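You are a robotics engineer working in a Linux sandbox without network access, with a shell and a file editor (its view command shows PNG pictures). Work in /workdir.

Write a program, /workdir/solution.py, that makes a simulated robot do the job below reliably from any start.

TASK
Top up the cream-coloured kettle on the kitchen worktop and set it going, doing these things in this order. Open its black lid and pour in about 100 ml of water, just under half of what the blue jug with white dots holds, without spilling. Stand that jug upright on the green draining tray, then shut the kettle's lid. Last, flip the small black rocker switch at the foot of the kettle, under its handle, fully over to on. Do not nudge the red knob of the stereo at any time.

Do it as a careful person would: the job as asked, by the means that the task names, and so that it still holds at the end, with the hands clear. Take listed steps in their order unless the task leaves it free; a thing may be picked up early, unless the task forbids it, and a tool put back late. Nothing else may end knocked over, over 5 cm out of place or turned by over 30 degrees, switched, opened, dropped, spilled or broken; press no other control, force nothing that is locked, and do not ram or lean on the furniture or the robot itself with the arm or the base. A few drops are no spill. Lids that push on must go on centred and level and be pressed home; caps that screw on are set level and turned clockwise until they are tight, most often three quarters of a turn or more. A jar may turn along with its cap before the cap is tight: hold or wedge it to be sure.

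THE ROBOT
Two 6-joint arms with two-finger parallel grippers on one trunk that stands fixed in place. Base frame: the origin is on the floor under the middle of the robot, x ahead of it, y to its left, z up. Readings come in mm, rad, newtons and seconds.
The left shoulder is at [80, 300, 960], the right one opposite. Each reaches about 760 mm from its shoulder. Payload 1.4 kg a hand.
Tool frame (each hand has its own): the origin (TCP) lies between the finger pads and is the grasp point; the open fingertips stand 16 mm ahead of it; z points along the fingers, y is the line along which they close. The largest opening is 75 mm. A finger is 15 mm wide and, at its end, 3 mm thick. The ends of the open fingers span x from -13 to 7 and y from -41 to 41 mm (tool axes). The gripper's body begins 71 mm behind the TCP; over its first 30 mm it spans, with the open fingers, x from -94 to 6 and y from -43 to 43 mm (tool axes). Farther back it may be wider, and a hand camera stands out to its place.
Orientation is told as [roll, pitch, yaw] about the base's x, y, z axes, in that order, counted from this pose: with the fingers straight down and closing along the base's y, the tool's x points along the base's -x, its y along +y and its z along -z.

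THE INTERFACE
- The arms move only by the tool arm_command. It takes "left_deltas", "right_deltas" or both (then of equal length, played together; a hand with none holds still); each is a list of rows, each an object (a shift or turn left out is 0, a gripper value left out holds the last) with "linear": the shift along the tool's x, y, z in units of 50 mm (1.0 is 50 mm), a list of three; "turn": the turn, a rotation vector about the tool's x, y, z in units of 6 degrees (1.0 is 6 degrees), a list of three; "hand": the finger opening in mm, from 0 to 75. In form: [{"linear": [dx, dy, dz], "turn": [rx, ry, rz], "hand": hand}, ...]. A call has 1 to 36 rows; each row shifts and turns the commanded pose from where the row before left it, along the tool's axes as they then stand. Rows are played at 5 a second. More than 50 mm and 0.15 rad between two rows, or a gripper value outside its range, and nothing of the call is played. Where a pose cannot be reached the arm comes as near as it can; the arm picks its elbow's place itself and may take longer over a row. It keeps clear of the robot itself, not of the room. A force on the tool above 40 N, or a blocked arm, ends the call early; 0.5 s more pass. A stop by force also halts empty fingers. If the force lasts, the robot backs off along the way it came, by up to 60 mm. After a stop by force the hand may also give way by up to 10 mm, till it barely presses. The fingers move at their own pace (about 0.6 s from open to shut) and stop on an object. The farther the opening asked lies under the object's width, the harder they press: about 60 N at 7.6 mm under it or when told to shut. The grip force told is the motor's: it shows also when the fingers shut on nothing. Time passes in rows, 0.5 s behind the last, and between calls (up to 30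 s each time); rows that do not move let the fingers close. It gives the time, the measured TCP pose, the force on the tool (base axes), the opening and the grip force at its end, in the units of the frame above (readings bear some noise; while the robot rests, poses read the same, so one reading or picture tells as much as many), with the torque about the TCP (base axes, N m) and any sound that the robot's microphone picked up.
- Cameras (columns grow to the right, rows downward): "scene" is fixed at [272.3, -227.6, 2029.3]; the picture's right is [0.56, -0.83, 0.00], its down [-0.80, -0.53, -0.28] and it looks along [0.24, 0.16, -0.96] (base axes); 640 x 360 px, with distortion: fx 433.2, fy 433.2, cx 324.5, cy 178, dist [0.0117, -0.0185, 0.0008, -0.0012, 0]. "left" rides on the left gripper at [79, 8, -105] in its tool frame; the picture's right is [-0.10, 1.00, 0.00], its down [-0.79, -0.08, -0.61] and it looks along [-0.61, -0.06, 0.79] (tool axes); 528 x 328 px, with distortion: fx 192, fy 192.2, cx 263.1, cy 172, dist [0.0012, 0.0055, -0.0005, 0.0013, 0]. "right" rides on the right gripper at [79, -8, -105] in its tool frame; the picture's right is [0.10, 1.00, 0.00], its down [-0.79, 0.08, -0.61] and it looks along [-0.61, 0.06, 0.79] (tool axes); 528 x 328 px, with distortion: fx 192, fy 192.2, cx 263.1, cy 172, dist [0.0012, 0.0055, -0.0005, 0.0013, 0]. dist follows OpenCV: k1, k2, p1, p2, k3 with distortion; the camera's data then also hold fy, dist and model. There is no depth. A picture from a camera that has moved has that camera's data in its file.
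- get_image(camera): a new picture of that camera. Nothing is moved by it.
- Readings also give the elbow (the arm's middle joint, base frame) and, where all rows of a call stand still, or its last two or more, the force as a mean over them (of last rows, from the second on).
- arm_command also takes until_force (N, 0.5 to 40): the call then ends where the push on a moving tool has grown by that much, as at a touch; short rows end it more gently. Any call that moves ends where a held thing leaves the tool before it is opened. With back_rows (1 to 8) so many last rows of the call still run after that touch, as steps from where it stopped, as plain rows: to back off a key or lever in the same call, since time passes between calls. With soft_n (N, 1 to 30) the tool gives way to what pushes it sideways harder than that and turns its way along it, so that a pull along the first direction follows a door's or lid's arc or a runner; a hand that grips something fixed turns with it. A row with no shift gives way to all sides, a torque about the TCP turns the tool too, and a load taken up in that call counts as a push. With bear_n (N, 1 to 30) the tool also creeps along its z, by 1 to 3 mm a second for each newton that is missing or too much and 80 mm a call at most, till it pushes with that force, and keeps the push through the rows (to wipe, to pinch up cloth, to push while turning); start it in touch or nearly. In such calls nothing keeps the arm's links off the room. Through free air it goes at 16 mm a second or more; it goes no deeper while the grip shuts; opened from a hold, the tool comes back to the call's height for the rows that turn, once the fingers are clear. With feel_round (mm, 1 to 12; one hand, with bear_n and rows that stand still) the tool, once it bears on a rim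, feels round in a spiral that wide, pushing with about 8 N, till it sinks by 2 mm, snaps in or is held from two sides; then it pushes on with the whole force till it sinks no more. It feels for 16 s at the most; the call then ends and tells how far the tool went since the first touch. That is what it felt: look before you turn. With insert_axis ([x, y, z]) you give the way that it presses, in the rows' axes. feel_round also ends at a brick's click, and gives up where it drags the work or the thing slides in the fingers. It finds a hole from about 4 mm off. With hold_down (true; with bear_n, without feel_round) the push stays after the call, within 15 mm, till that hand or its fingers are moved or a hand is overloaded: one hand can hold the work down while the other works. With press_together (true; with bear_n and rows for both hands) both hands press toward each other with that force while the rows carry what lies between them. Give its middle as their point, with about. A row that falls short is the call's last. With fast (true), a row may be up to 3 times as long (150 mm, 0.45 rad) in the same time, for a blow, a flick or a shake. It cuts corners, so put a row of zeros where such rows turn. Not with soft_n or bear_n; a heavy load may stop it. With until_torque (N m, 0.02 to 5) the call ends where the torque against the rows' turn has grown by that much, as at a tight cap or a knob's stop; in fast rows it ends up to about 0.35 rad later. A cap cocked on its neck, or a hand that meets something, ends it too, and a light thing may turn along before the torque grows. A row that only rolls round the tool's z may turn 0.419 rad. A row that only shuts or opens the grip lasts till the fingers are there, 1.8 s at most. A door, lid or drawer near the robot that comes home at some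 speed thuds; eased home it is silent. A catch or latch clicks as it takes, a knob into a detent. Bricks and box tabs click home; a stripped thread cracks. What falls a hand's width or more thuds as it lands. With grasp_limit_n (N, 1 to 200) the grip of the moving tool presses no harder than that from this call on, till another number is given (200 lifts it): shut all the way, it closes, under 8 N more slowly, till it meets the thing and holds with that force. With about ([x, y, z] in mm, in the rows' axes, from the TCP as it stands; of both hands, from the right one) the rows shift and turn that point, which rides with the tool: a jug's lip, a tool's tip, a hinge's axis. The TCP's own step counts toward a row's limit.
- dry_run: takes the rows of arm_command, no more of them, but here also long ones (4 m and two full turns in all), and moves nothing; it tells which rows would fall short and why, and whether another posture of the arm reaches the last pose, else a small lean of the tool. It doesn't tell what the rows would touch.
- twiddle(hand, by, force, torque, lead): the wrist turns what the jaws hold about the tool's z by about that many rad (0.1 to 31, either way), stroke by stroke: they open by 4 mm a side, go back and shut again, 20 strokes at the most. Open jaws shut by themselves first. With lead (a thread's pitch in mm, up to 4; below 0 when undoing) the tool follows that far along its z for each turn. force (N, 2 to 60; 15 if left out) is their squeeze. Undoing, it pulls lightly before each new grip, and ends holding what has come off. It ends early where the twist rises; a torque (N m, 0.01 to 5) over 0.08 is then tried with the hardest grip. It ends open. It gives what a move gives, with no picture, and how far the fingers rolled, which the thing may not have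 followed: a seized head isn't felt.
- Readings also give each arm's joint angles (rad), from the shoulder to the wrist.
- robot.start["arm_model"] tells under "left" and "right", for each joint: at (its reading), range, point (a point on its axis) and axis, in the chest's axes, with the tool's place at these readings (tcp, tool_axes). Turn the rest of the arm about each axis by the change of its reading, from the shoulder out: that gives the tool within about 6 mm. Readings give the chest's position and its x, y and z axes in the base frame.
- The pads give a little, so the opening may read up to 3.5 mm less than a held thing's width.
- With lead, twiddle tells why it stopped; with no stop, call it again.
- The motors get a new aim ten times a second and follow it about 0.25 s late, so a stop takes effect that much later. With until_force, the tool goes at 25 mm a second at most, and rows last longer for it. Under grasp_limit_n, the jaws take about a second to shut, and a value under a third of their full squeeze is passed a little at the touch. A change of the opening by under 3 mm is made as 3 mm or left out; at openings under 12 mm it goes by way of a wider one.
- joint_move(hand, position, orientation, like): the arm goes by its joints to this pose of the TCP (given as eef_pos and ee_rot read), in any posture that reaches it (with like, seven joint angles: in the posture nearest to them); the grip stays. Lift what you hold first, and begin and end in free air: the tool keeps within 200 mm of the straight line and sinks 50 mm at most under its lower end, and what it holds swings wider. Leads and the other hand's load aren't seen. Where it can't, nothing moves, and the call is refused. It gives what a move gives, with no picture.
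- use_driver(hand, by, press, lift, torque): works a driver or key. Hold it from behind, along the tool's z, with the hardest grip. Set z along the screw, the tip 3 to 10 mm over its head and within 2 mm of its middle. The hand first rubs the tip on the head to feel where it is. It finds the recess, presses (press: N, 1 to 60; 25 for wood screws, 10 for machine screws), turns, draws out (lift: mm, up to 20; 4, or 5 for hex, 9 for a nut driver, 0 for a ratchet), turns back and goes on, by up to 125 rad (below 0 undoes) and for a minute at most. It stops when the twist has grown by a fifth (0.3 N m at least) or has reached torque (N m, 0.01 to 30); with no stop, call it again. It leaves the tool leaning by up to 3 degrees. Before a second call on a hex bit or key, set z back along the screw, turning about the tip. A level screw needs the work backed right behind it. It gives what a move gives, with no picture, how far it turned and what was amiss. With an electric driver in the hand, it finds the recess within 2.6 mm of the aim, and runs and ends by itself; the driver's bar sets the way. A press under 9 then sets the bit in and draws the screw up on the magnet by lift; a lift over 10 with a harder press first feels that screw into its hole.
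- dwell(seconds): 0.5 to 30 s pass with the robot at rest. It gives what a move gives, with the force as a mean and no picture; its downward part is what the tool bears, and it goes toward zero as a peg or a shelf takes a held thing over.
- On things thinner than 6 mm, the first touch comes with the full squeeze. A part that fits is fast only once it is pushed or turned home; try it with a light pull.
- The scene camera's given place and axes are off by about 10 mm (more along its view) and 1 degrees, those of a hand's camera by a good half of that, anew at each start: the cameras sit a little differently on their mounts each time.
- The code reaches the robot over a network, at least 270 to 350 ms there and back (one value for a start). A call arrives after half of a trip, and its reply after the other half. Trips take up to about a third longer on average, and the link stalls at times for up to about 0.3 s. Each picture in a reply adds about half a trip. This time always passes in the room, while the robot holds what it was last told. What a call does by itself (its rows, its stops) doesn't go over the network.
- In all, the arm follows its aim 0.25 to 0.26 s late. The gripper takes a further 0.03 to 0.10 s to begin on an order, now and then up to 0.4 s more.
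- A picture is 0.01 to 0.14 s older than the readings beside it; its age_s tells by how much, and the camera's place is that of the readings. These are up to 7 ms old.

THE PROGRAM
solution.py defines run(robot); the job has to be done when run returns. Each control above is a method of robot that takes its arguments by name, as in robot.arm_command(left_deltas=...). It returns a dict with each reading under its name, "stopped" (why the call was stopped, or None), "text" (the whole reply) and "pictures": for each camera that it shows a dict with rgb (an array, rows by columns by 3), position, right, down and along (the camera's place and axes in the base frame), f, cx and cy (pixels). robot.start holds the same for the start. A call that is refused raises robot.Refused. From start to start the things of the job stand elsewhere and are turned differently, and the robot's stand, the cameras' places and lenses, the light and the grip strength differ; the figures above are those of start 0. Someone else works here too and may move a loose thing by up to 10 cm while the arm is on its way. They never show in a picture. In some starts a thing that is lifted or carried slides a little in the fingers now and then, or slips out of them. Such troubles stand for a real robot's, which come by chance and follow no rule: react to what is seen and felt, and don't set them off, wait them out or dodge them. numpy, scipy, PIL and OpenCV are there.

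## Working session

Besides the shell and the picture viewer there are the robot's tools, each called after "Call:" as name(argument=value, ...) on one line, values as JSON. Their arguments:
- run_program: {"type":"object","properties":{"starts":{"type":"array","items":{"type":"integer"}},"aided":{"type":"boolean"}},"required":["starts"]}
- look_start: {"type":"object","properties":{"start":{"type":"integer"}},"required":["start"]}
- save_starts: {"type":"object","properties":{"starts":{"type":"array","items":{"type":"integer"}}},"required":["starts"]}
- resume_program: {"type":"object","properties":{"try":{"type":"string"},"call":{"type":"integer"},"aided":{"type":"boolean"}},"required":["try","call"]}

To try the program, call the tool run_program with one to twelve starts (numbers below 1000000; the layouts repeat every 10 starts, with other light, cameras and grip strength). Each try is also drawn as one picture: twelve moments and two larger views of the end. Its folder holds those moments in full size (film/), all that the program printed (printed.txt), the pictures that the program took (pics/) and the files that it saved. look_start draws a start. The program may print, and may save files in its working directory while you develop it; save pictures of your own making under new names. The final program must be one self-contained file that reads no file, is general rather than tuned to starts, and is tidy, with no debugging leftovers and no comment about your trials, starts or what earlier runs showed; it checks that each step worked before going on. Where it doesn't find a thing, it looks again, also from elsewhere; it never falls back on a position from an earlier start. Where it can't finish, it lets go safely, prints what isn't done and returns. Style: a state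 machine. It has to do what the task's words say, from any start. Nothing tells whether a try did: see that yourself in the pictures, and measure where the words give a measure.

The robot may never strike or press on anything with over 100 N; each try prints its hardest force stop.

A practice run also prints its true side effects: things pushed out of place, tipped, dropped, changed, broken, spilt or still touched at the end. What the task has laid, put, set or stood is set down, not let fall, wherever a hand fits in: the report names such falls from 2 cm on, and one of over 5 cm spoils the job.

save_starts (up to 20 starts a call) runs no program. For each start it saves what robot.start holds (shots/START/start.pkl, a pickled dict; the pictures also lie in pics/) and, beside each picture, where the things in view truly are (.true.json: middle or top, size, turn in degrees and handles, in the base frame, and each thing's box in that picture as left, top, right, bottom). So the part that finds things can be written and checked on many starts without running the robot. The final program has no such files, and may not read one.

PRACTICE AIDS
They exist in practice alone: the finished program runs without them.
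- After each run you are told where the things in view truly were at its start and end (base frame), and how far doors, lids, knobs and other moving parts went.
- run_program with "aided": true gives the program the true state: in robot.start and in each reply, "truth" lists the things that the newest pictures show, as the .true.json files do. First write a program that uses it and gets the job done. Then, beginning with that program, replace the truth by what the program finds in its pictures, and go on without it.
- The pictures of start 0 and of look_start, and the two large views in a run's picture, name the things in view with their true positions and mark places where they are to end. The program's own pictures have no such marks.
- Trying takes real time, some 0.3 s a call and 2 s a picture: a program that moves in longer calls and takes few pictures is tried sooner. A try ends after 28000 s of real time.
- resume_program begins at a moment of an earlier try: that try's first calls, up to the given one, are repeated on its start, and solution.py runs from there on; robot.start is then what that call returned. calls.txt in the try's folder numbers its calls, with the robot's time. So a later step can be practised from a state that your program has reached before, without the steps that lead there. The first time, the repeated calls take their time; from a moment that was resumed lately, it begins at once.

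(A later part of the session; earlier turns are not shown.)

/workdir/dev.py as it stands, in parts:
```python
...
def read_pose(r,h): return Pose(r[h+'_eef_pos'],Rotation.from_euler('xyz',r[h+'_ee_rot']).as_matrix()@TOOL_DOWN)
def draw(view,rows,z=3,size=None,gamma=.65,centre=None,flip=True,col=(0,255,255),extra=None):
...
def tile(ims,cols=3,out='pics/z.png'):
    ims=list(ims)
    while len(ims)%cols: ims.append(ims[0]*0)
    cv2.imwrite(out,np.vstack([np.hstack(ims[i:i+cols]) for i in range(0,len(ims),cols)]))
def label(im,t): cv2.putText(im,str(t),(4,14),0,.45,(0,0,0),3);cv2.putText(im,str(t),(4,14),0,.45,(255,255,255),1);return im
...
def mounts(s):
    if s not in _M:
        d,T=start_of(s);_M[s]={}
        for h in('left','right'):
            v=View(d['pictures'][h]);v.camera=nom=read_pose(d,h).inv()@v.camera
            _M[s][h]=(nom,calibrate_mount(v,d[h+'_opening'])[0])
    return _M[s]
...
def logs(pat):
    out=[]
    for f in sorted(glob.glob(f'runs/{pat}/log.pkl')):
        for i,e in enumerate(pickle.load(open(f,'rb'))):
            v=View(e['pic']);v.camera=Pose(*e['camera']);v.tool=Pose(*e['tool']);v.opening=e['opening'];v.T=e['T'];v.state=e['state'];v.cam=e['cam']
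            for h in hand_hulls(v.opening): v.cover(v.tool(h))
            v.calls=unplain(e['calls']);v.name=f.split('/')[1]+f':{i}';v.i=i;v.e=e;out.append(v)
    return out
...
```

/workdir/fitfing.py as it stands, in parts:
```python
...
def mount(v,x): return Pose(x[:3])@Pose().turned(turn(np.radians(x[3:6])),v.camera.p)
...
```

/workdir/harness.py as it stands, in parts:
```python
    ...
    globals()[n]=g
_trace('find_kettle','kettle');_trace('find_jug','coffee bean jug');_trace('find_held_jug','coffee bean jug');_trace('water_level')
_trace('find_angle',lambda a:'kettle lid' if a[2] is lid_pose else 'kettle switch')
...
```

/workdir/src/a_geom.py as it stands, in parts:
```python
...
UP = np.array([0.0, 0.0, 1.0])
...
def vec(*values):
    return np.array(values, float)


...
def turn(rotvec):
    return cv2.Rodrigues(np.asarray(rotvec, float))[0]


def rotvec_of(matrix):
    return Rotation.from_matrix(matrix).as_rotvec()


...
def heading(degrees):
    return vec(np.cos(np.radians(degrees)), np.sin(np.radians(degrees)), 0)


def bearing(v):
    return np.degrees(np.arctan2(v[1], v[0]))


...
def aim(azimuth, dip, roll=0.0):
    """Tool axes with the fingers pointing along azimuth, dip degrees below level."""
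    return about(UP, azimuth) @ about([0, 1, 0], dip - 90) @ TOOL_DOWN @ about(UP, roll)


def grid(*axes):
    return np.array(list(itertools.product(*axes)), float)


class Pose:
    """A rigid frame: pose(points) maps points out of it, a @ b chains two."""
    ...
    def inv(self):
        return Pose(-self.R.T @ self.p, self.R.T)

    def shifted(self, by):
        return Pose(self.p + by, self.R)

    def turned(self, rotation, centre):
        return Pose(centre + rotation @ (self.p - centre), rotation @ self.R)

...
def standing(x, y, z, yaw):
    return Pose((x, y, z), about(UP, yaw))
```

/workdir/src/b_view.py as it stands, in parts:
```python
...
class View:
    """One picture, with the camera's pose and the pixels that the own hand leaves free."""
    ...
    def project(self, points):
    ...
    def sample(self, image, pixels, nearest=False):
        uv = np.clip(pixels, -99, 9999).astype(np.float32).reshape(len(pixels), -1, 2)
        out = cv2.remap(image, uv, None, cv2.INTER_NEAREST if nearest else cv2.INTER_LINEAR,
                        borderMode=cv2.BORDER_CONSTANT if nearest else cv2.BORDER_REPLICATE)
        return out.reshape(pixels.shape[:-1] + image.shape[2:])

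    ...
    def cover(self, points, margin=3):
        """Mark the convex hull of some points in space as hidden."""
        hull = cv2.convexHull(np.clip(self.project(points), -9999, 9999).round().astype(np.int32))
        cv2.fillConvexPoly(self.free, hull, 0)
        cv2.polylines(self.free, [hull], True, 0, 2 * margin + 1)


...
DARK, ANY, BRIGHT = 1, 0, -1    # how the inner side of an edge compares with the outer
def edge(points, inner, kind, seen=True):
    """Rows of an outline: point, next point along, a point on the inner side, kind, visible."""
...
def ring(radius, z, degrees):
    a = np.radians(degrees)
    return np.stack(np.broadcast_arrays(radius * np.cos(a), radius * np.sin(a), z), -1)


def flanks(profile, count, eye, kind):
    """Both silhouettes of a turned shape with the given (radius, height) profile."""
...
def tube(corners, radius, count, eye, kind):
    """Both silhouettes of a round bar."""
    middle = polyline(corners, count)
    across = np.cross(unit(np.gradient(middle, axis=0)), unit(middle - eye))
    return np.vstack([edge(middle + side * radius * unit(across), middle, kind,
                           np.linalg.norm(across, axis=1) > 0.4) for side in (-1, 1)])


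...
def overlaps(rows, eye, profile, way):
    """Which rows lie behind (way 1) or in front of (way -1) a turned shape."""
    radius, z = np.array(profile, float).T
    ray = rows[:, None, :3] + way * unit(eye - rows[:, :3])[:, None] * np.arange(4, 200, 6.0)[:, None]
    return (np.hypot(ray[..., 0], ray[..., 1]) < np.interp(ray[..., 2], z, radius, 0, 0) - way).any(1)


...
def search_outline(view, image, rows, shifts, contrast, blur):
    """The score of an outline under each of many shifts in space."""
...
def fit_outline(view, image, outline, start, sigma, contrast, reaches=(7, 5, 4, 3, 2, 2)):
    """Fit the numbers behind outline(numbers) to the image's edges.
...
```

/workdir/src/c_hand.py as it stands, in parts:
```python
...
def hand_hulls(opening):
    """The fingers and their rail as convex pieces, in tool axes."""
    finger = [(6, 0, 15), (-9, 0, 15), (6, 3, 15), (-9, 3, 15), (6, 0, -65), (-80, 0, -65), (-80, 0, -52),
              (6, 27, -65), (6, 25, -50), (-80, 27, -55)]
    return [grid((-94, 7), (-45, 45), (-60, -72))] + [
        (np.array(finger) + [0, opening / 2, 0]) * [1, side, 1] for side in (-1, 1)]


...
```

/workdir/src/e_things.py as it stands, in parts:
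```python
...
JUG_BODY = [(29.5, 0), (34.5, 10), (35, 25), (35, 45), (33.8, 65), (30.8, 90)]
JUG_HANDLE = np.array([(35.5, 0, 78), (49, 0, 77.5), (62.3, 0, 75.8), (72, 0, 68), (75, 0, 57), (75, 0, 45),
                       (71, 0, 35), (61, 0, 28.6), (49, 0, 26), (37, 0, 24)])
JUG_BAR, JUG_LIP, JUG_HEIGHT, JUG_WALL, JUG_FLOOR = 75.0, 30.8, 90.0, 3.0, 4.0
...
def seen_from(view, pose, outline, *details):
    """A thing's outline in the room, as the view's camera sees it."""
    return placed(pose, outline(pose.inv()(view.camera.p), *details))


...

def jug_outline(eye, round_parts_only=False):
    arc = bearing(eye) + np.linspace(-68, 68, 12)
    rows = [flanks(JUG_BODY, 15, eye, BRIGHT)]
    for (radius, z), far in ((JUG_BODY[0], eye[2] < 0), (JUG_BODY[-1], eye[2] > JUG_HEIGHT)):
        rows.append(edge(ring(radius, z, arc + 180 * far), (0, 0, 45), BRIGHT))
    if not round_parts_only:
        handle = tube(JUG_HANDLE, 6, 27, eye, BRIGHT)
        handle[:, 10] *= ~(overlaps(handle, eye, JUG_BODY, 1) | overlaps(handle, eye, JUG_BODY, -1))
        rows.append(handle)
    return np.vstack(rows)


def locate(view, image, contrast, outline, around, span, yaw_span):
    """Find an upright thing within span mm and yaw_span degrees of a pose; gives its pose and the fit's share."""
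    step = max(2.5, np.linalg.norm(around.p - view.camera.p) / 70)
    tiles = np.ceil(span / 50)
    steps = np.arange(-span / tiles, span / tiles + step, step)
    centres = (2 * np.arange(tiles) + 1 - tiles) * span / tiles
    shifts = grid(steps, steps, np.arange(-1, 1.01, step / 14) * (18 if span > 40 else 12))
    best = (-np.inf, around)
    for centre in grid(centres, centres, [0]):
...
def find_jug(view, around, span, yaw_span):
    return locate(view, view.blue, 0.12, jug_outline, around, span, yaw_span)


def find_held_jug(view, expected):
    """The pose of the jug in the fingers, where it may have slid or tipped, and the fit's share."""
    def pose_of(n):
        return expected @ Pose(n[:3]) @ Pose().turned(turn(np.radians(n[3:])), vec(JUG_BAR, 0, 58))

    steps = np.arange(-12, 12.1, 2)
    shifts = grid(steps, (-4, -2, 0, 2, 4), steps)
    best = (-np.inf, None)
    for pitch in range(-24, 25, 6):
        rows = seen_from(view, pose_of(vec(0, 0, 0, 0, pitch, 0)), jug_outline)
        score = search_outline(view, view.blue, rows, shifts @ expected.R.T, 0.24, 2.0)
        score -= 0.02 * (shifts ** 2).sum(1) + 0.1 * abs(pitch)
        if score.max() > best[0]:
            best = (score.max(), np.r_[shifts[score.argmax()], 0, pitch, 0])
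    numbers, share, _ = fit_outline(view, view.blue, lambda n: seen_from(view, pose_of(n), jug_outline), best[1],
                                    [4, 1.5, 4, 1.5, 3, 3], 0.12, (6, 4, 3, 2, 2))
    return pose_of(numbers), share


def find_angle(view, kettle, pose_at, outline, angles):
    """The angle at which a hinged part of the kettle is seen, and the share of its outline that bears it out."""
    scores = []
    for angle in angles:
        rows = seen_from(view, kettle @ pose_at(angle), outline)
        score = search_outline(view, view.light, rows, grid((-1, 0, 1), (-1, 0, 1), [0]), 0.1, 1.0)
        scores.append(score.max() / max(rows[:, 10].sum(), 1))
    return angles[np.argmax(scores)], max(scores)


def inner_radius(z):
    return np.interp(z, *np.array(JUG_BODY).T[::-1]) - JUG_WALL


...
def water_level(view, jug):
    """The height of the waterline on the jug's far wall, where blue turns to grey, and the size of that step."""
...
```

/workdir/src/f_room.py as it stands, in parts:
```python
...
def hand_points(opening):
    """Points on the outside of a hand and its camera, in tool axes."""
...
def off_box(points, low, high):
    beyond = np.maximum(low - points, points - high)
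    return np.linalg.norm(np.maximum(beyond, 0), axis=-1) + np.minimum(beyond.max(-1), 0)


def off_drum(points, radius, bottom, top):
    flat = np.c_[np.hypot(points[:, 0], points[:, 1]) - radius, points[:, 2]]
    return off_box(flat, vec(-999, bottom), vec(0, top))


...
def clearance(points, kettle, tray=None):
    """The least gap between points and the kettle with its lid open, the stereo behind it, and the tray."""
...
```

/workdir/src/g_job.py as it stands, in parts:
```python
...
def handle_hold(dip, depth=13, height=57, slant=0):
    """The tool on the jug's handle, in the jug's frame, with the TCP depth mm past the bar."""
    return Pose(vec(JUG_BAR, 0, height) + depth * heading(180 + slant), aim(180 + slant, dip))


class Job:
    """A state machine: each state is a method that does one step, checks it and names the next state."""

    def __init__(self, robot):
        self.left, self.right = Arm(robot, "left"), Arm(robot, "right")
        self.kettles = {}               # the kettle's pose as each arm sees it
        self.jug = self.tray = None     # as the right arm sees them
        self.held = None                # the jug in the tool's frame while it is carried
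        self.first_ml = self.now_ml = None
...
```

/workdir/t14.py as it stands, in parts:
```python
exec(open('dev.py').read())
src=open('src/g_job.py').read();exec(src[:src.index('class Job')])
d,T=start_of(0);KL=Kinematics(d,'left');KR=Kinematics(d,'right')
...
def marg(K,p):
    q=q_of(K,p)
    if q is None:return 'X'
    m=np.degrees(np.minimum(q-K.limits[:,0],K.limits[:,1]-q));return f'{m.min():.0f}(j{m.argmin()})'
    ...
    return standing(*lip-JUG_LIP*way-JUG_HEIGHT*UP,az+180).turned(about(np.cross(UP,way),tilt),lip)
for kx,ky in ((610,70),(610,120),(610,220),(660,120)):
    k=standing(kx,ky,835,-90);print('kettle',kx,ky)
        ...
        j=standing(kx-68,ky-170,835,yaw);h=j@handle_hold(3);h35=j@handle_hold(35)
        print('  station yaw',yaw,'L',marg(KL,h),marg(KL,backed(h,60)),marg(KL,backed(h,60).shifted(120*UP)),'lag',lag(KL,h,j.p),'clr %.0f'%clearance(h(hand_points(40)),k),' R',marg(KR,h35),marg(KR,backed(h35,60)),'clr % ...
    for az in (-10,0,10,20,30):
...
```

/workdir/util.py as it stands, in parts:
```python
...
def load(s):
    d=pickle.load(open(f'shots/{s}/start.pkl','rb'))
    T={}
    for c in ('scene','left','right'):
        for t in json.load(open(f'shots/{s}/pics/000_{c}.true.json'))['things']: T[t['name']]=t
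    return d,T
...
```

```bash
cd /workdir && python3 - <<'P'
import re
s=open('src/e_things.py').read()
old=s[s.index("def jug_outline"):s.index("def locate")]
new='''def jug_outline(eye, round_parts_only=False):
    near = bearing(eye) + np.linspace(-68, 68, 12)
    above, steep = eye[2] > JUG_HEIGHT, eye[2] - JUG_HEIGHT > 0.8 * np.hypot(eye[0], eye[1])
    rows = [flanks(JUG_BODY, 15, eye, BRIGHT), edge(ring(*JUG_BODY[0], near), (0, 0, 45), BRIGHT),
            edge(ring(*JUG_BODY[0], near + 180), (0, 0, 45), BRIGHT, eye[2] < -12)[::2],
            edge(ring(*JUG_BODY[-1], near + 180 * above), (0, 0, JUG_HEIGHT if steep else 45), BRIGHT),
            edge(ring(JUG_LIP - JUG_WALL, JUG_HEIGHT, near), (0, 0, JUG_HEIGHT), DARK, steep)]
    if not round_parts_only:
        handle = tube(JUG_HANDLE, 6, 27, eye, BRIGHT)
        handle[:, 10] *= ~(overlaps(handle, eye, JUG_BODY, 1) | overlaps(handle, eye, JUG_BODY, -1))
        rows.append(handle)
    return np.vstack(rows)


'''
s=s.replace(old,new)
old=s[s.index("def find_held_jug"):s.index("def find_angle")]
new='''def find_held_jug(view, expected):
    """The pose of the jug in the fingers, where it may have slid or tipped, and the fit's share."""
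    def pose_of(n):
        return expected @ Pose(n[:3]) @ Pose().turned(turn(np.radians(n[3:])), vec(JUG_BAR, 0, 58))

    steps = np.arange(-12, 12.1, 2)
    shifts = grid(steps, (-4, -2, 0, 2, 4), steps)
    best = (-np.inf, None)
    for pitch in range(-24, 25, 4):
        rows = seen_from(view, pose_of(vec(0, 0, 0, 0, pitch, 0)), jug_outline)
        score = search_outline(view, view.blue, rows, shifts @ expected.R.T, 0.24, 2.0)
        score -= 0.02 * (shifts ** 2).sum(1) + 0.3 * abs(pitch)
        if score.max() > best[0]:
            best = (score.max(), np.r_[shifts[score.argmax()], 0, pitch, 0])
    numbers, share, _ = fit_outline(view, view.blue, lambda n: seen_from(view, pose_of(n), jug_outline), best[1],
                                    [3, 1.5, 3, 1, 1.5, 2], 0.12, (4, 3, 2, 2))
    return pose_of(numbers), share


'''
s=s.replace(old,new)
open('src/e_things.py','w').write(s)
P
cat > t16.py <<'P'
exec(open('dev.py').read())
src=open('src/g_job.py').read();exec(src[:src.index('class Job')])
V=logs('009*');ims=[]
for i,dip in ((8,35),(9,35),(13,3),(14,3),(15,3),(16,3)):
    v=V[i];r=find_held_jug(v,v.tool@handle_hold(dip).inv())
    d=handle_hold(dip)@v.tool.inv()@r[0]
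    print(i,r[1].round(2),'shift',d(vec(75,0,58))-[75,0,58],'rot',np.degrees(rotvec_of(d.R)),'tilt %.1f'%r[0].tilt,v.T['coffee bean jug']['tilt'])
    ims.append(label(draw(v,seen_from(v,r[0],jug_outline),z=2.6,size=(150,150)),f'{i} {r[1]:.2f}'))
v=V[10];j,s=find_jug(v,standing(539,-76,845,188),30,30);print(j.p,j.yaw,s)
def pose_of(n): return Pose().turned(turn(np.radians(n[4:])),v.camera.p)@standing(*n[:4])
n,s,sd=fit_outline(v,v.blue,lambda n:seen_from(v,pose_of(n),jug_outline),np.r_[j.p,j.yaw,0,0,0],[5,5,5,6,3,3,3],.12,(6,4,3,2,2));print(n,s,sd)
print(water_level(v,pose_of(n)))
ims.append(label(draw(v,seen_from(v,pose_of(n),jug_outline),z=2.6,size=(150,150)),f'10 {s:.2f}'))
b,rgb,seen,step=v.unwrapped
ims.append(cv2.resize(np.hstack([(rgb[::-1,:,::-1]*seen[::-1,:,None]*1.6).clip(0,255),np.repeat((b[::-1,:,None]*200).clip(0,255),3,2)]).astype(np.uint8),(390,390)))
tile(ims,4)
P
python3 t16.py
```

```text
8 0.85 shift [-0.78  0.04 -0.27] rot [ 0.28 -1.12 -0.09] tilt 1.5 0
9 0.82 shift [ 0.01  0.03 -0.41] rot [-0.09 -0.76 -0.06] tilt 3.6 4
13 0.64 shift [-2.9   0.27  5.07] rot [ 0.4  -0.03 -0.61] tilt 1.0 0
14 0.53 shift [-2.62  0.28  5.51] rot [ 0.19 -1.09 -0.65] tilt 9.1 7
15 0.55 shift [-2.79  0.26  5.61] rot [ 0.29 -1.19 -0.6 ] tilt 9.3 8
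16 0.6 shift [-1.71  0.31  0.18] rot [-0.13  2.03 -0.74] tilt 47.9 48
[545.83 -70.3  848.77] -171.52641258889048 0.4670103689730168
[ 537.94  -72.93  842.39 -173.7     0.58   -3.43    1.71] 0.5746737277719967 [2.51 2.14 0.72 2.16 0.27 0.33 2.13]
(np.float64(84.2194472289938), np.float64(0.12014732862773694))
```

View /workdir/pics/z.png

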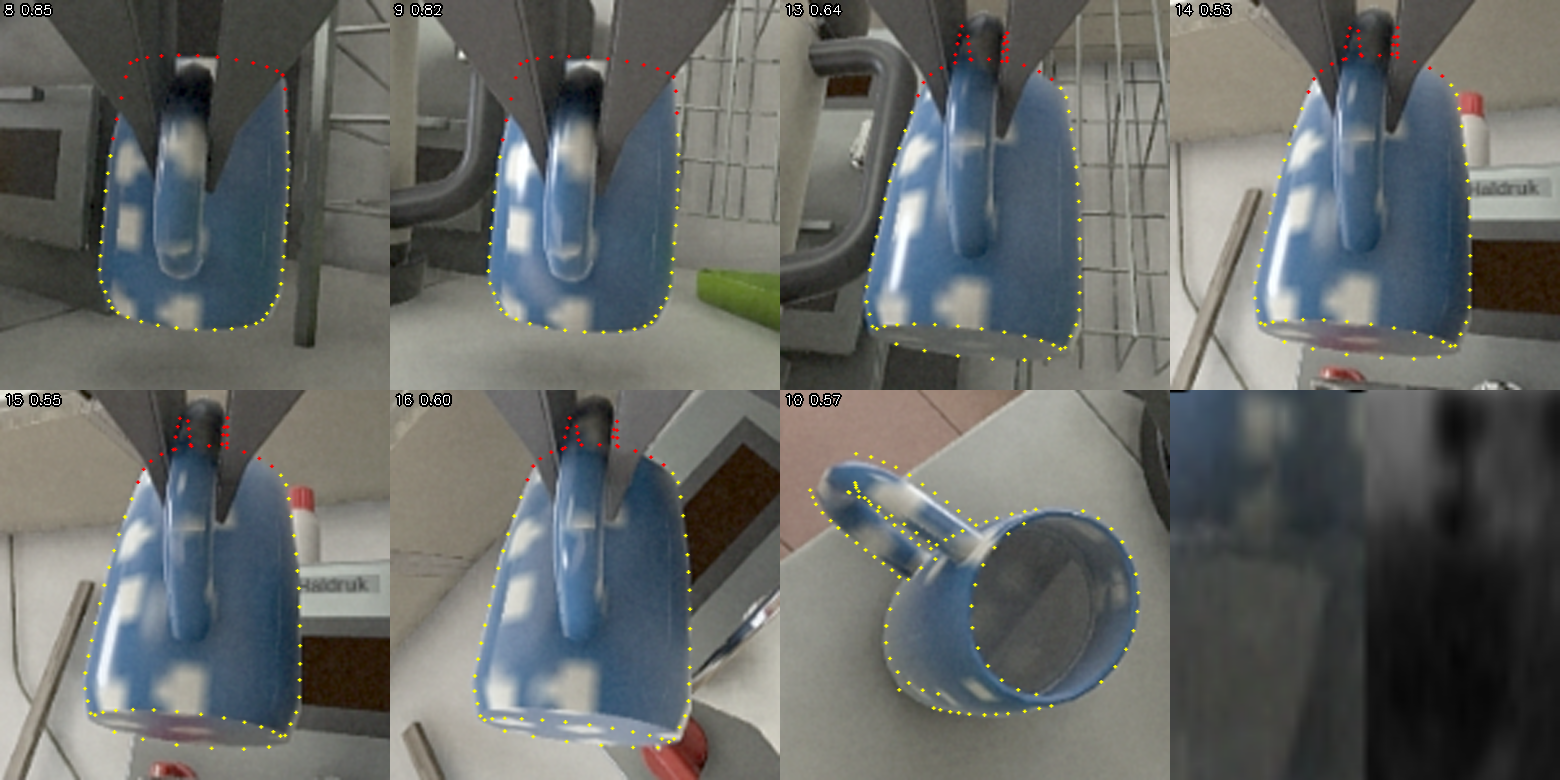

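```bash
cd /workdir && cat > t17.py <<'P'
exec(open('dev.py').read())
v=logs('009*')[10]
def pose_of(n): return Pose().turned(turn(np.radians(n[4:])),v.camera.p)@standing(*n[:4])
j=pose_of(vec(537.94,-72.93,842.39,-173.7,.58,-3.43,1.71));print(j.inv()(v.camera.p))
c=v.project(j(vec(0,0,90))).round().astype(int);x,y=c
crop=v.rgb[y-48:y+48,x-48:x+48,::-1].astype(float)
a=cv2.resize(((crop-30)*2.6).clip(0,255).astype(np.uint8),None,fx=8,fy=8,interpolation=cv2.INTER_CUBIC)
b=cv2.resize((v.blue[y-48:y+48,x-48:x+48]*500+60).clip(0,255).astype(np.uint8),None,fx=8,fy=8,interpolation=cv2.INTER_CUBIC)
b=cv2.cvtColor(b,cv2.COLOR_GRAY2BGR)
for z in (50,57.5,65):
  for u in v.project(j(ring(inner_radius(z),z,bearing(j.inv()(v.camera.p))+180+np.arange(-90,91,15)))): cv2.circle(b,tuple((((u-[x-48,y-48]+.5)*8-.5)).round().astype(int)),2,(0,255,255),-1)
tile([a,b],2)
P
python3 t17.py
```

```text
[ 61.07  57.8  255.1 ]
```

View /workdir/pics/z.png

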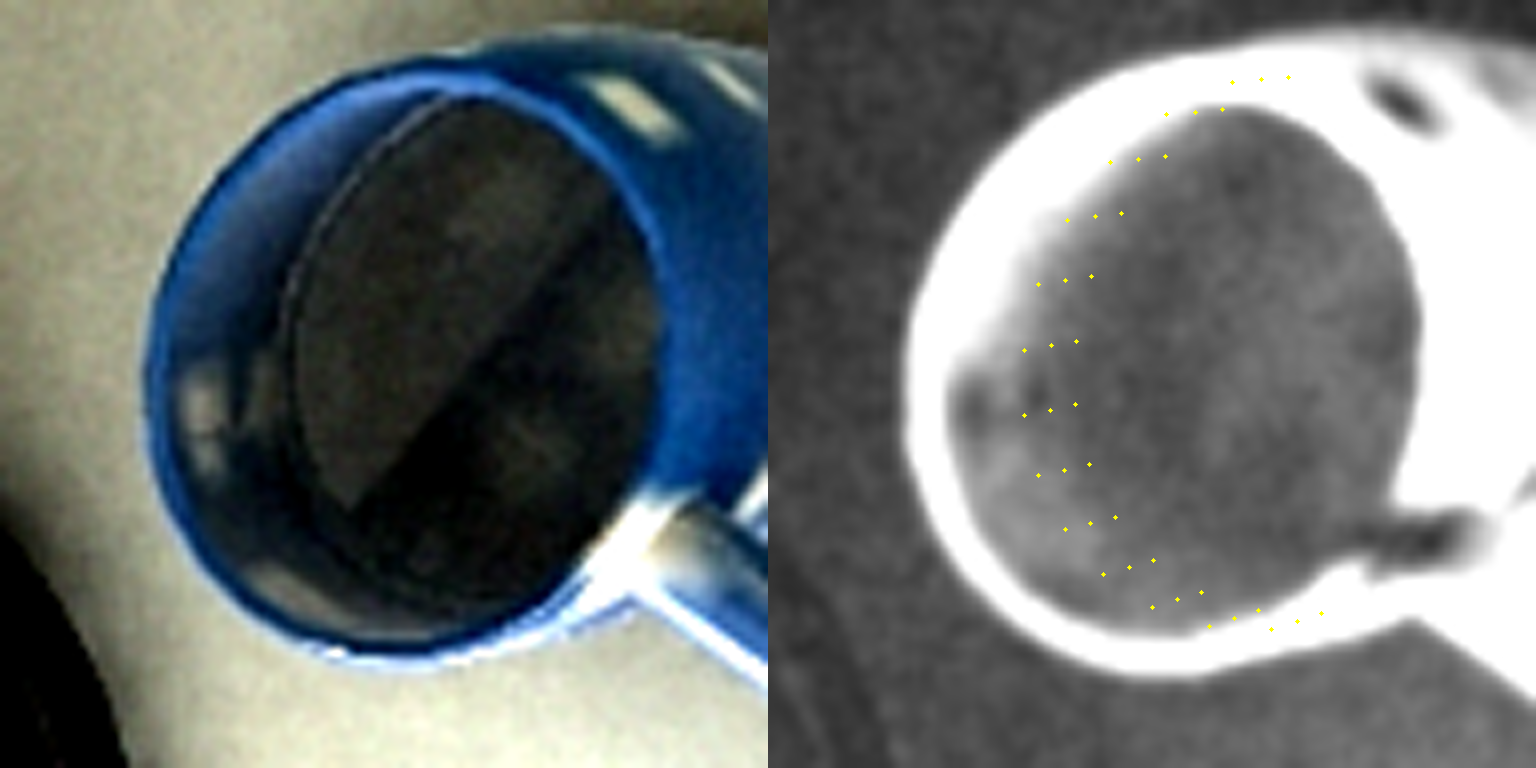

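```bash
cd /workdir && cat t3.py | head -20; cat > t18.py <<'P'
exec(open('dev.py').read())
V=pickle.load(open('/tmp/V.pkl','rb'))
ims=[];keep=[]
for i,v in enumerate(V):
    t=v.T.get('coffee bean jug')
    if not t or v.cam=='scene' or t['tilt']>3:continue
    c=vec(*t['centre'])-22.5*heading(t['yaw']);c[2]=t['foot_top_z'][0]+5
    e=v.camera.p-c-90*UP;el=np.degrees(np.arctan2(e[2],np.hypot(e[0],e[1])))
    if el<25 or np.linalg.norm(e)>330:continue
    j,s=find_jug(v,standing(*c,t['yaw']),30,8)
    x,y=v.project(j(vec(0,0,85))).round().astype(int);h=int(192*45/np.linalg.norm(e))
    im=cv2.copyMakeBorder(v.rgb,99,99,99,99,0)[y+99-h:y+99+h,x+99-h:x+99+h,::-1].astype(float)
    ims.append(label(cv2.resize(((im-20)*1.9).clip(0,255).astype(np.uint8),(380,380),interpolation=cv2.INTER_CUBIC),f'{i} s{v.s} el{el:.0f} d{np.linalg.norm(e):.0f} {s:.2f} L{water_level(v,j)[0]:.1f}'))
print(len(ims));tile(ims[:12],4)
P
python3 t18.py
```

```text
from dev import *
import time
t=time.time()
V=views(8)+views(4)+views(5)+views(6)+views(7)
print(time.time()-t,len(V))
pickle.dump(V,open('/tmp/V.pkl','wb'))
for i,v in enumerate(V): print(i,v.run,v.s,v.cam[0],v.tool.p.round(),np.degrees(v.flex).round(1),round(v.sd,2),end=' | ' if i%2==0 else '\n')
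4
```

View /workdir/pics/z.png

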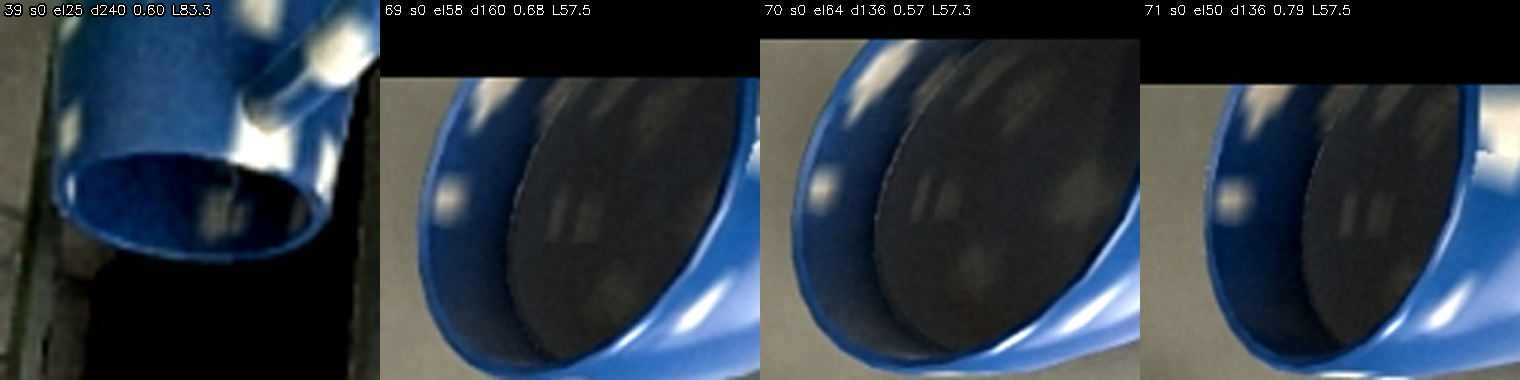

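```bash
cd /workdir && cat > t19.py <<'P'
s=open('t14.py').read();exec(s[:s.index('for kx,ky in')])
v=View(d['pictures']['right']);mount=read_pose(d,'right').inv()@v.camera;v.camera=mount
for h in hand_hulls(20):v.cover(h)
free=cv2.erode(v.free,np.ones((33,33)),borderValue=0,borderType=cv2.BORDER_CONSTANT)
k=standing(610,120,830,-90);j=standing(542,-50,830,183);res=[];HP=hand_points(20)
for az in range(-60,61,15):
 for dip in range(40,91,10):
  for roll in range(-120,121,15):
   R=aim(az,dip,roll)
   for b in range(90,300,20):
    for dist in (125,145):
     cam=j(90*UP)+dist*(np.cos(np.radians(57))*heading(b)+np.sin(np.radians(57))*UP)
     t=Pose(cam-R@mount.p,R);v.camera=t@mount
     rim=j(ring(31,90,np.arange(0,360,45)))
     if ((rim-cam)@v.camera.R[:,2]).min()<20 or not (v.sample(free,v.project(rim),True)>0).all():continue
     P=t(HP);c=min(clearance(P,k),off_drum(j.inv()(P),36,0,90).min(),off_box(j.inv()(P),vec(0,-8,20),vec(82,8,85)).min())
     if c<32:continue
     w=j.p-30*heading(b);px=np.linalg.norm(np.diff(v.project(np.array([w+35*UP,w+55*UP])),axis=0))/20
     res.append((px,b,dist,az,dip,roll,c,t))
res.sort(key=lambda r:-r[0]);seen={}
for r in res:
    if seen.get(r[1],0)>=2:continue
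    ms=[marg(KR,r[7].shifted(vec(dx,dy,0))) for dx,dy in((0,-50),(0,100),(50,0))]
    if any(m=='X' or float(m.split('(')[0])<15 for m in ms):continue
    seen[r[1]]=seen.get(r[1],0)+1;print('%.2f'%r[0],r[1:6],'clr %.0f'%r[6],(r[7].p-j.p).round(),ms)
P
time python3 t19.py
```

```text
0.93 (130, 125, 0, 40, 75) clr 46 [ 54. -24. 149.] ['31(j5)', '19(j5)', '29(j5)']
0.92 (150, 125, 15, 40, 75) clr 37 [ 55. -14. 149.] ['43(j5)', '32(j5)', '41(j5)']
0.84 (130, 145, 0, 40, 75) clr 44 [ 47. -15. 166.] ['30(j5)', '18(j5)', '28(j5)']
0.83 (150, 145, 15, 40, 75) clr 33 [ 46.  -9. 166.] ['43(j5)', '32(j5)', '40(j5)']
0.81 (290, 125, 60, 40, -75) clr 33 [ -1.  53. 139.] ['18(j5)', '30(j5)', '20(j5)']
0.81 (270, 125, 45, 40, -75) clr 32 [  6.  51. 139.] ['32(j5)', '42(j5)', '33(j5)']
0.81 (110, 125, 0, 50, 75) clr 35 [ 65. -12. 133.] ['29(j5)', '16(j5)', '26(j5)']
0.73 (270, 145, 60, 40, -75) clr 46 [-25.  38. 155.] ['17(j5)', '30(j5)', '20(j5)']
0.73 (290, 145, 60, 40, -75) clr 38 [  2.  42. 155.] ['17(j5)', '29(j5)', '19(j5)']
0.71 (170, 145, 15, 40, 90) clr 41 [ 25. -42. 150.] ['30(j5)', '18(j5)', '27(j5)']
0.70 (190, 145, 45, 40, 90) clr 34 [ 39. -11. 150.] ['54(j5)', '41(j5)', '50(j5)']
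0.70 (170, 145, 30, 40, 90) clr 39 [ 36. -14. 150.] ['40(j5)', '29(j5)', '37(j5)']
real	0m12.912s
user	0m12.825s
sys	0m0.070s
```

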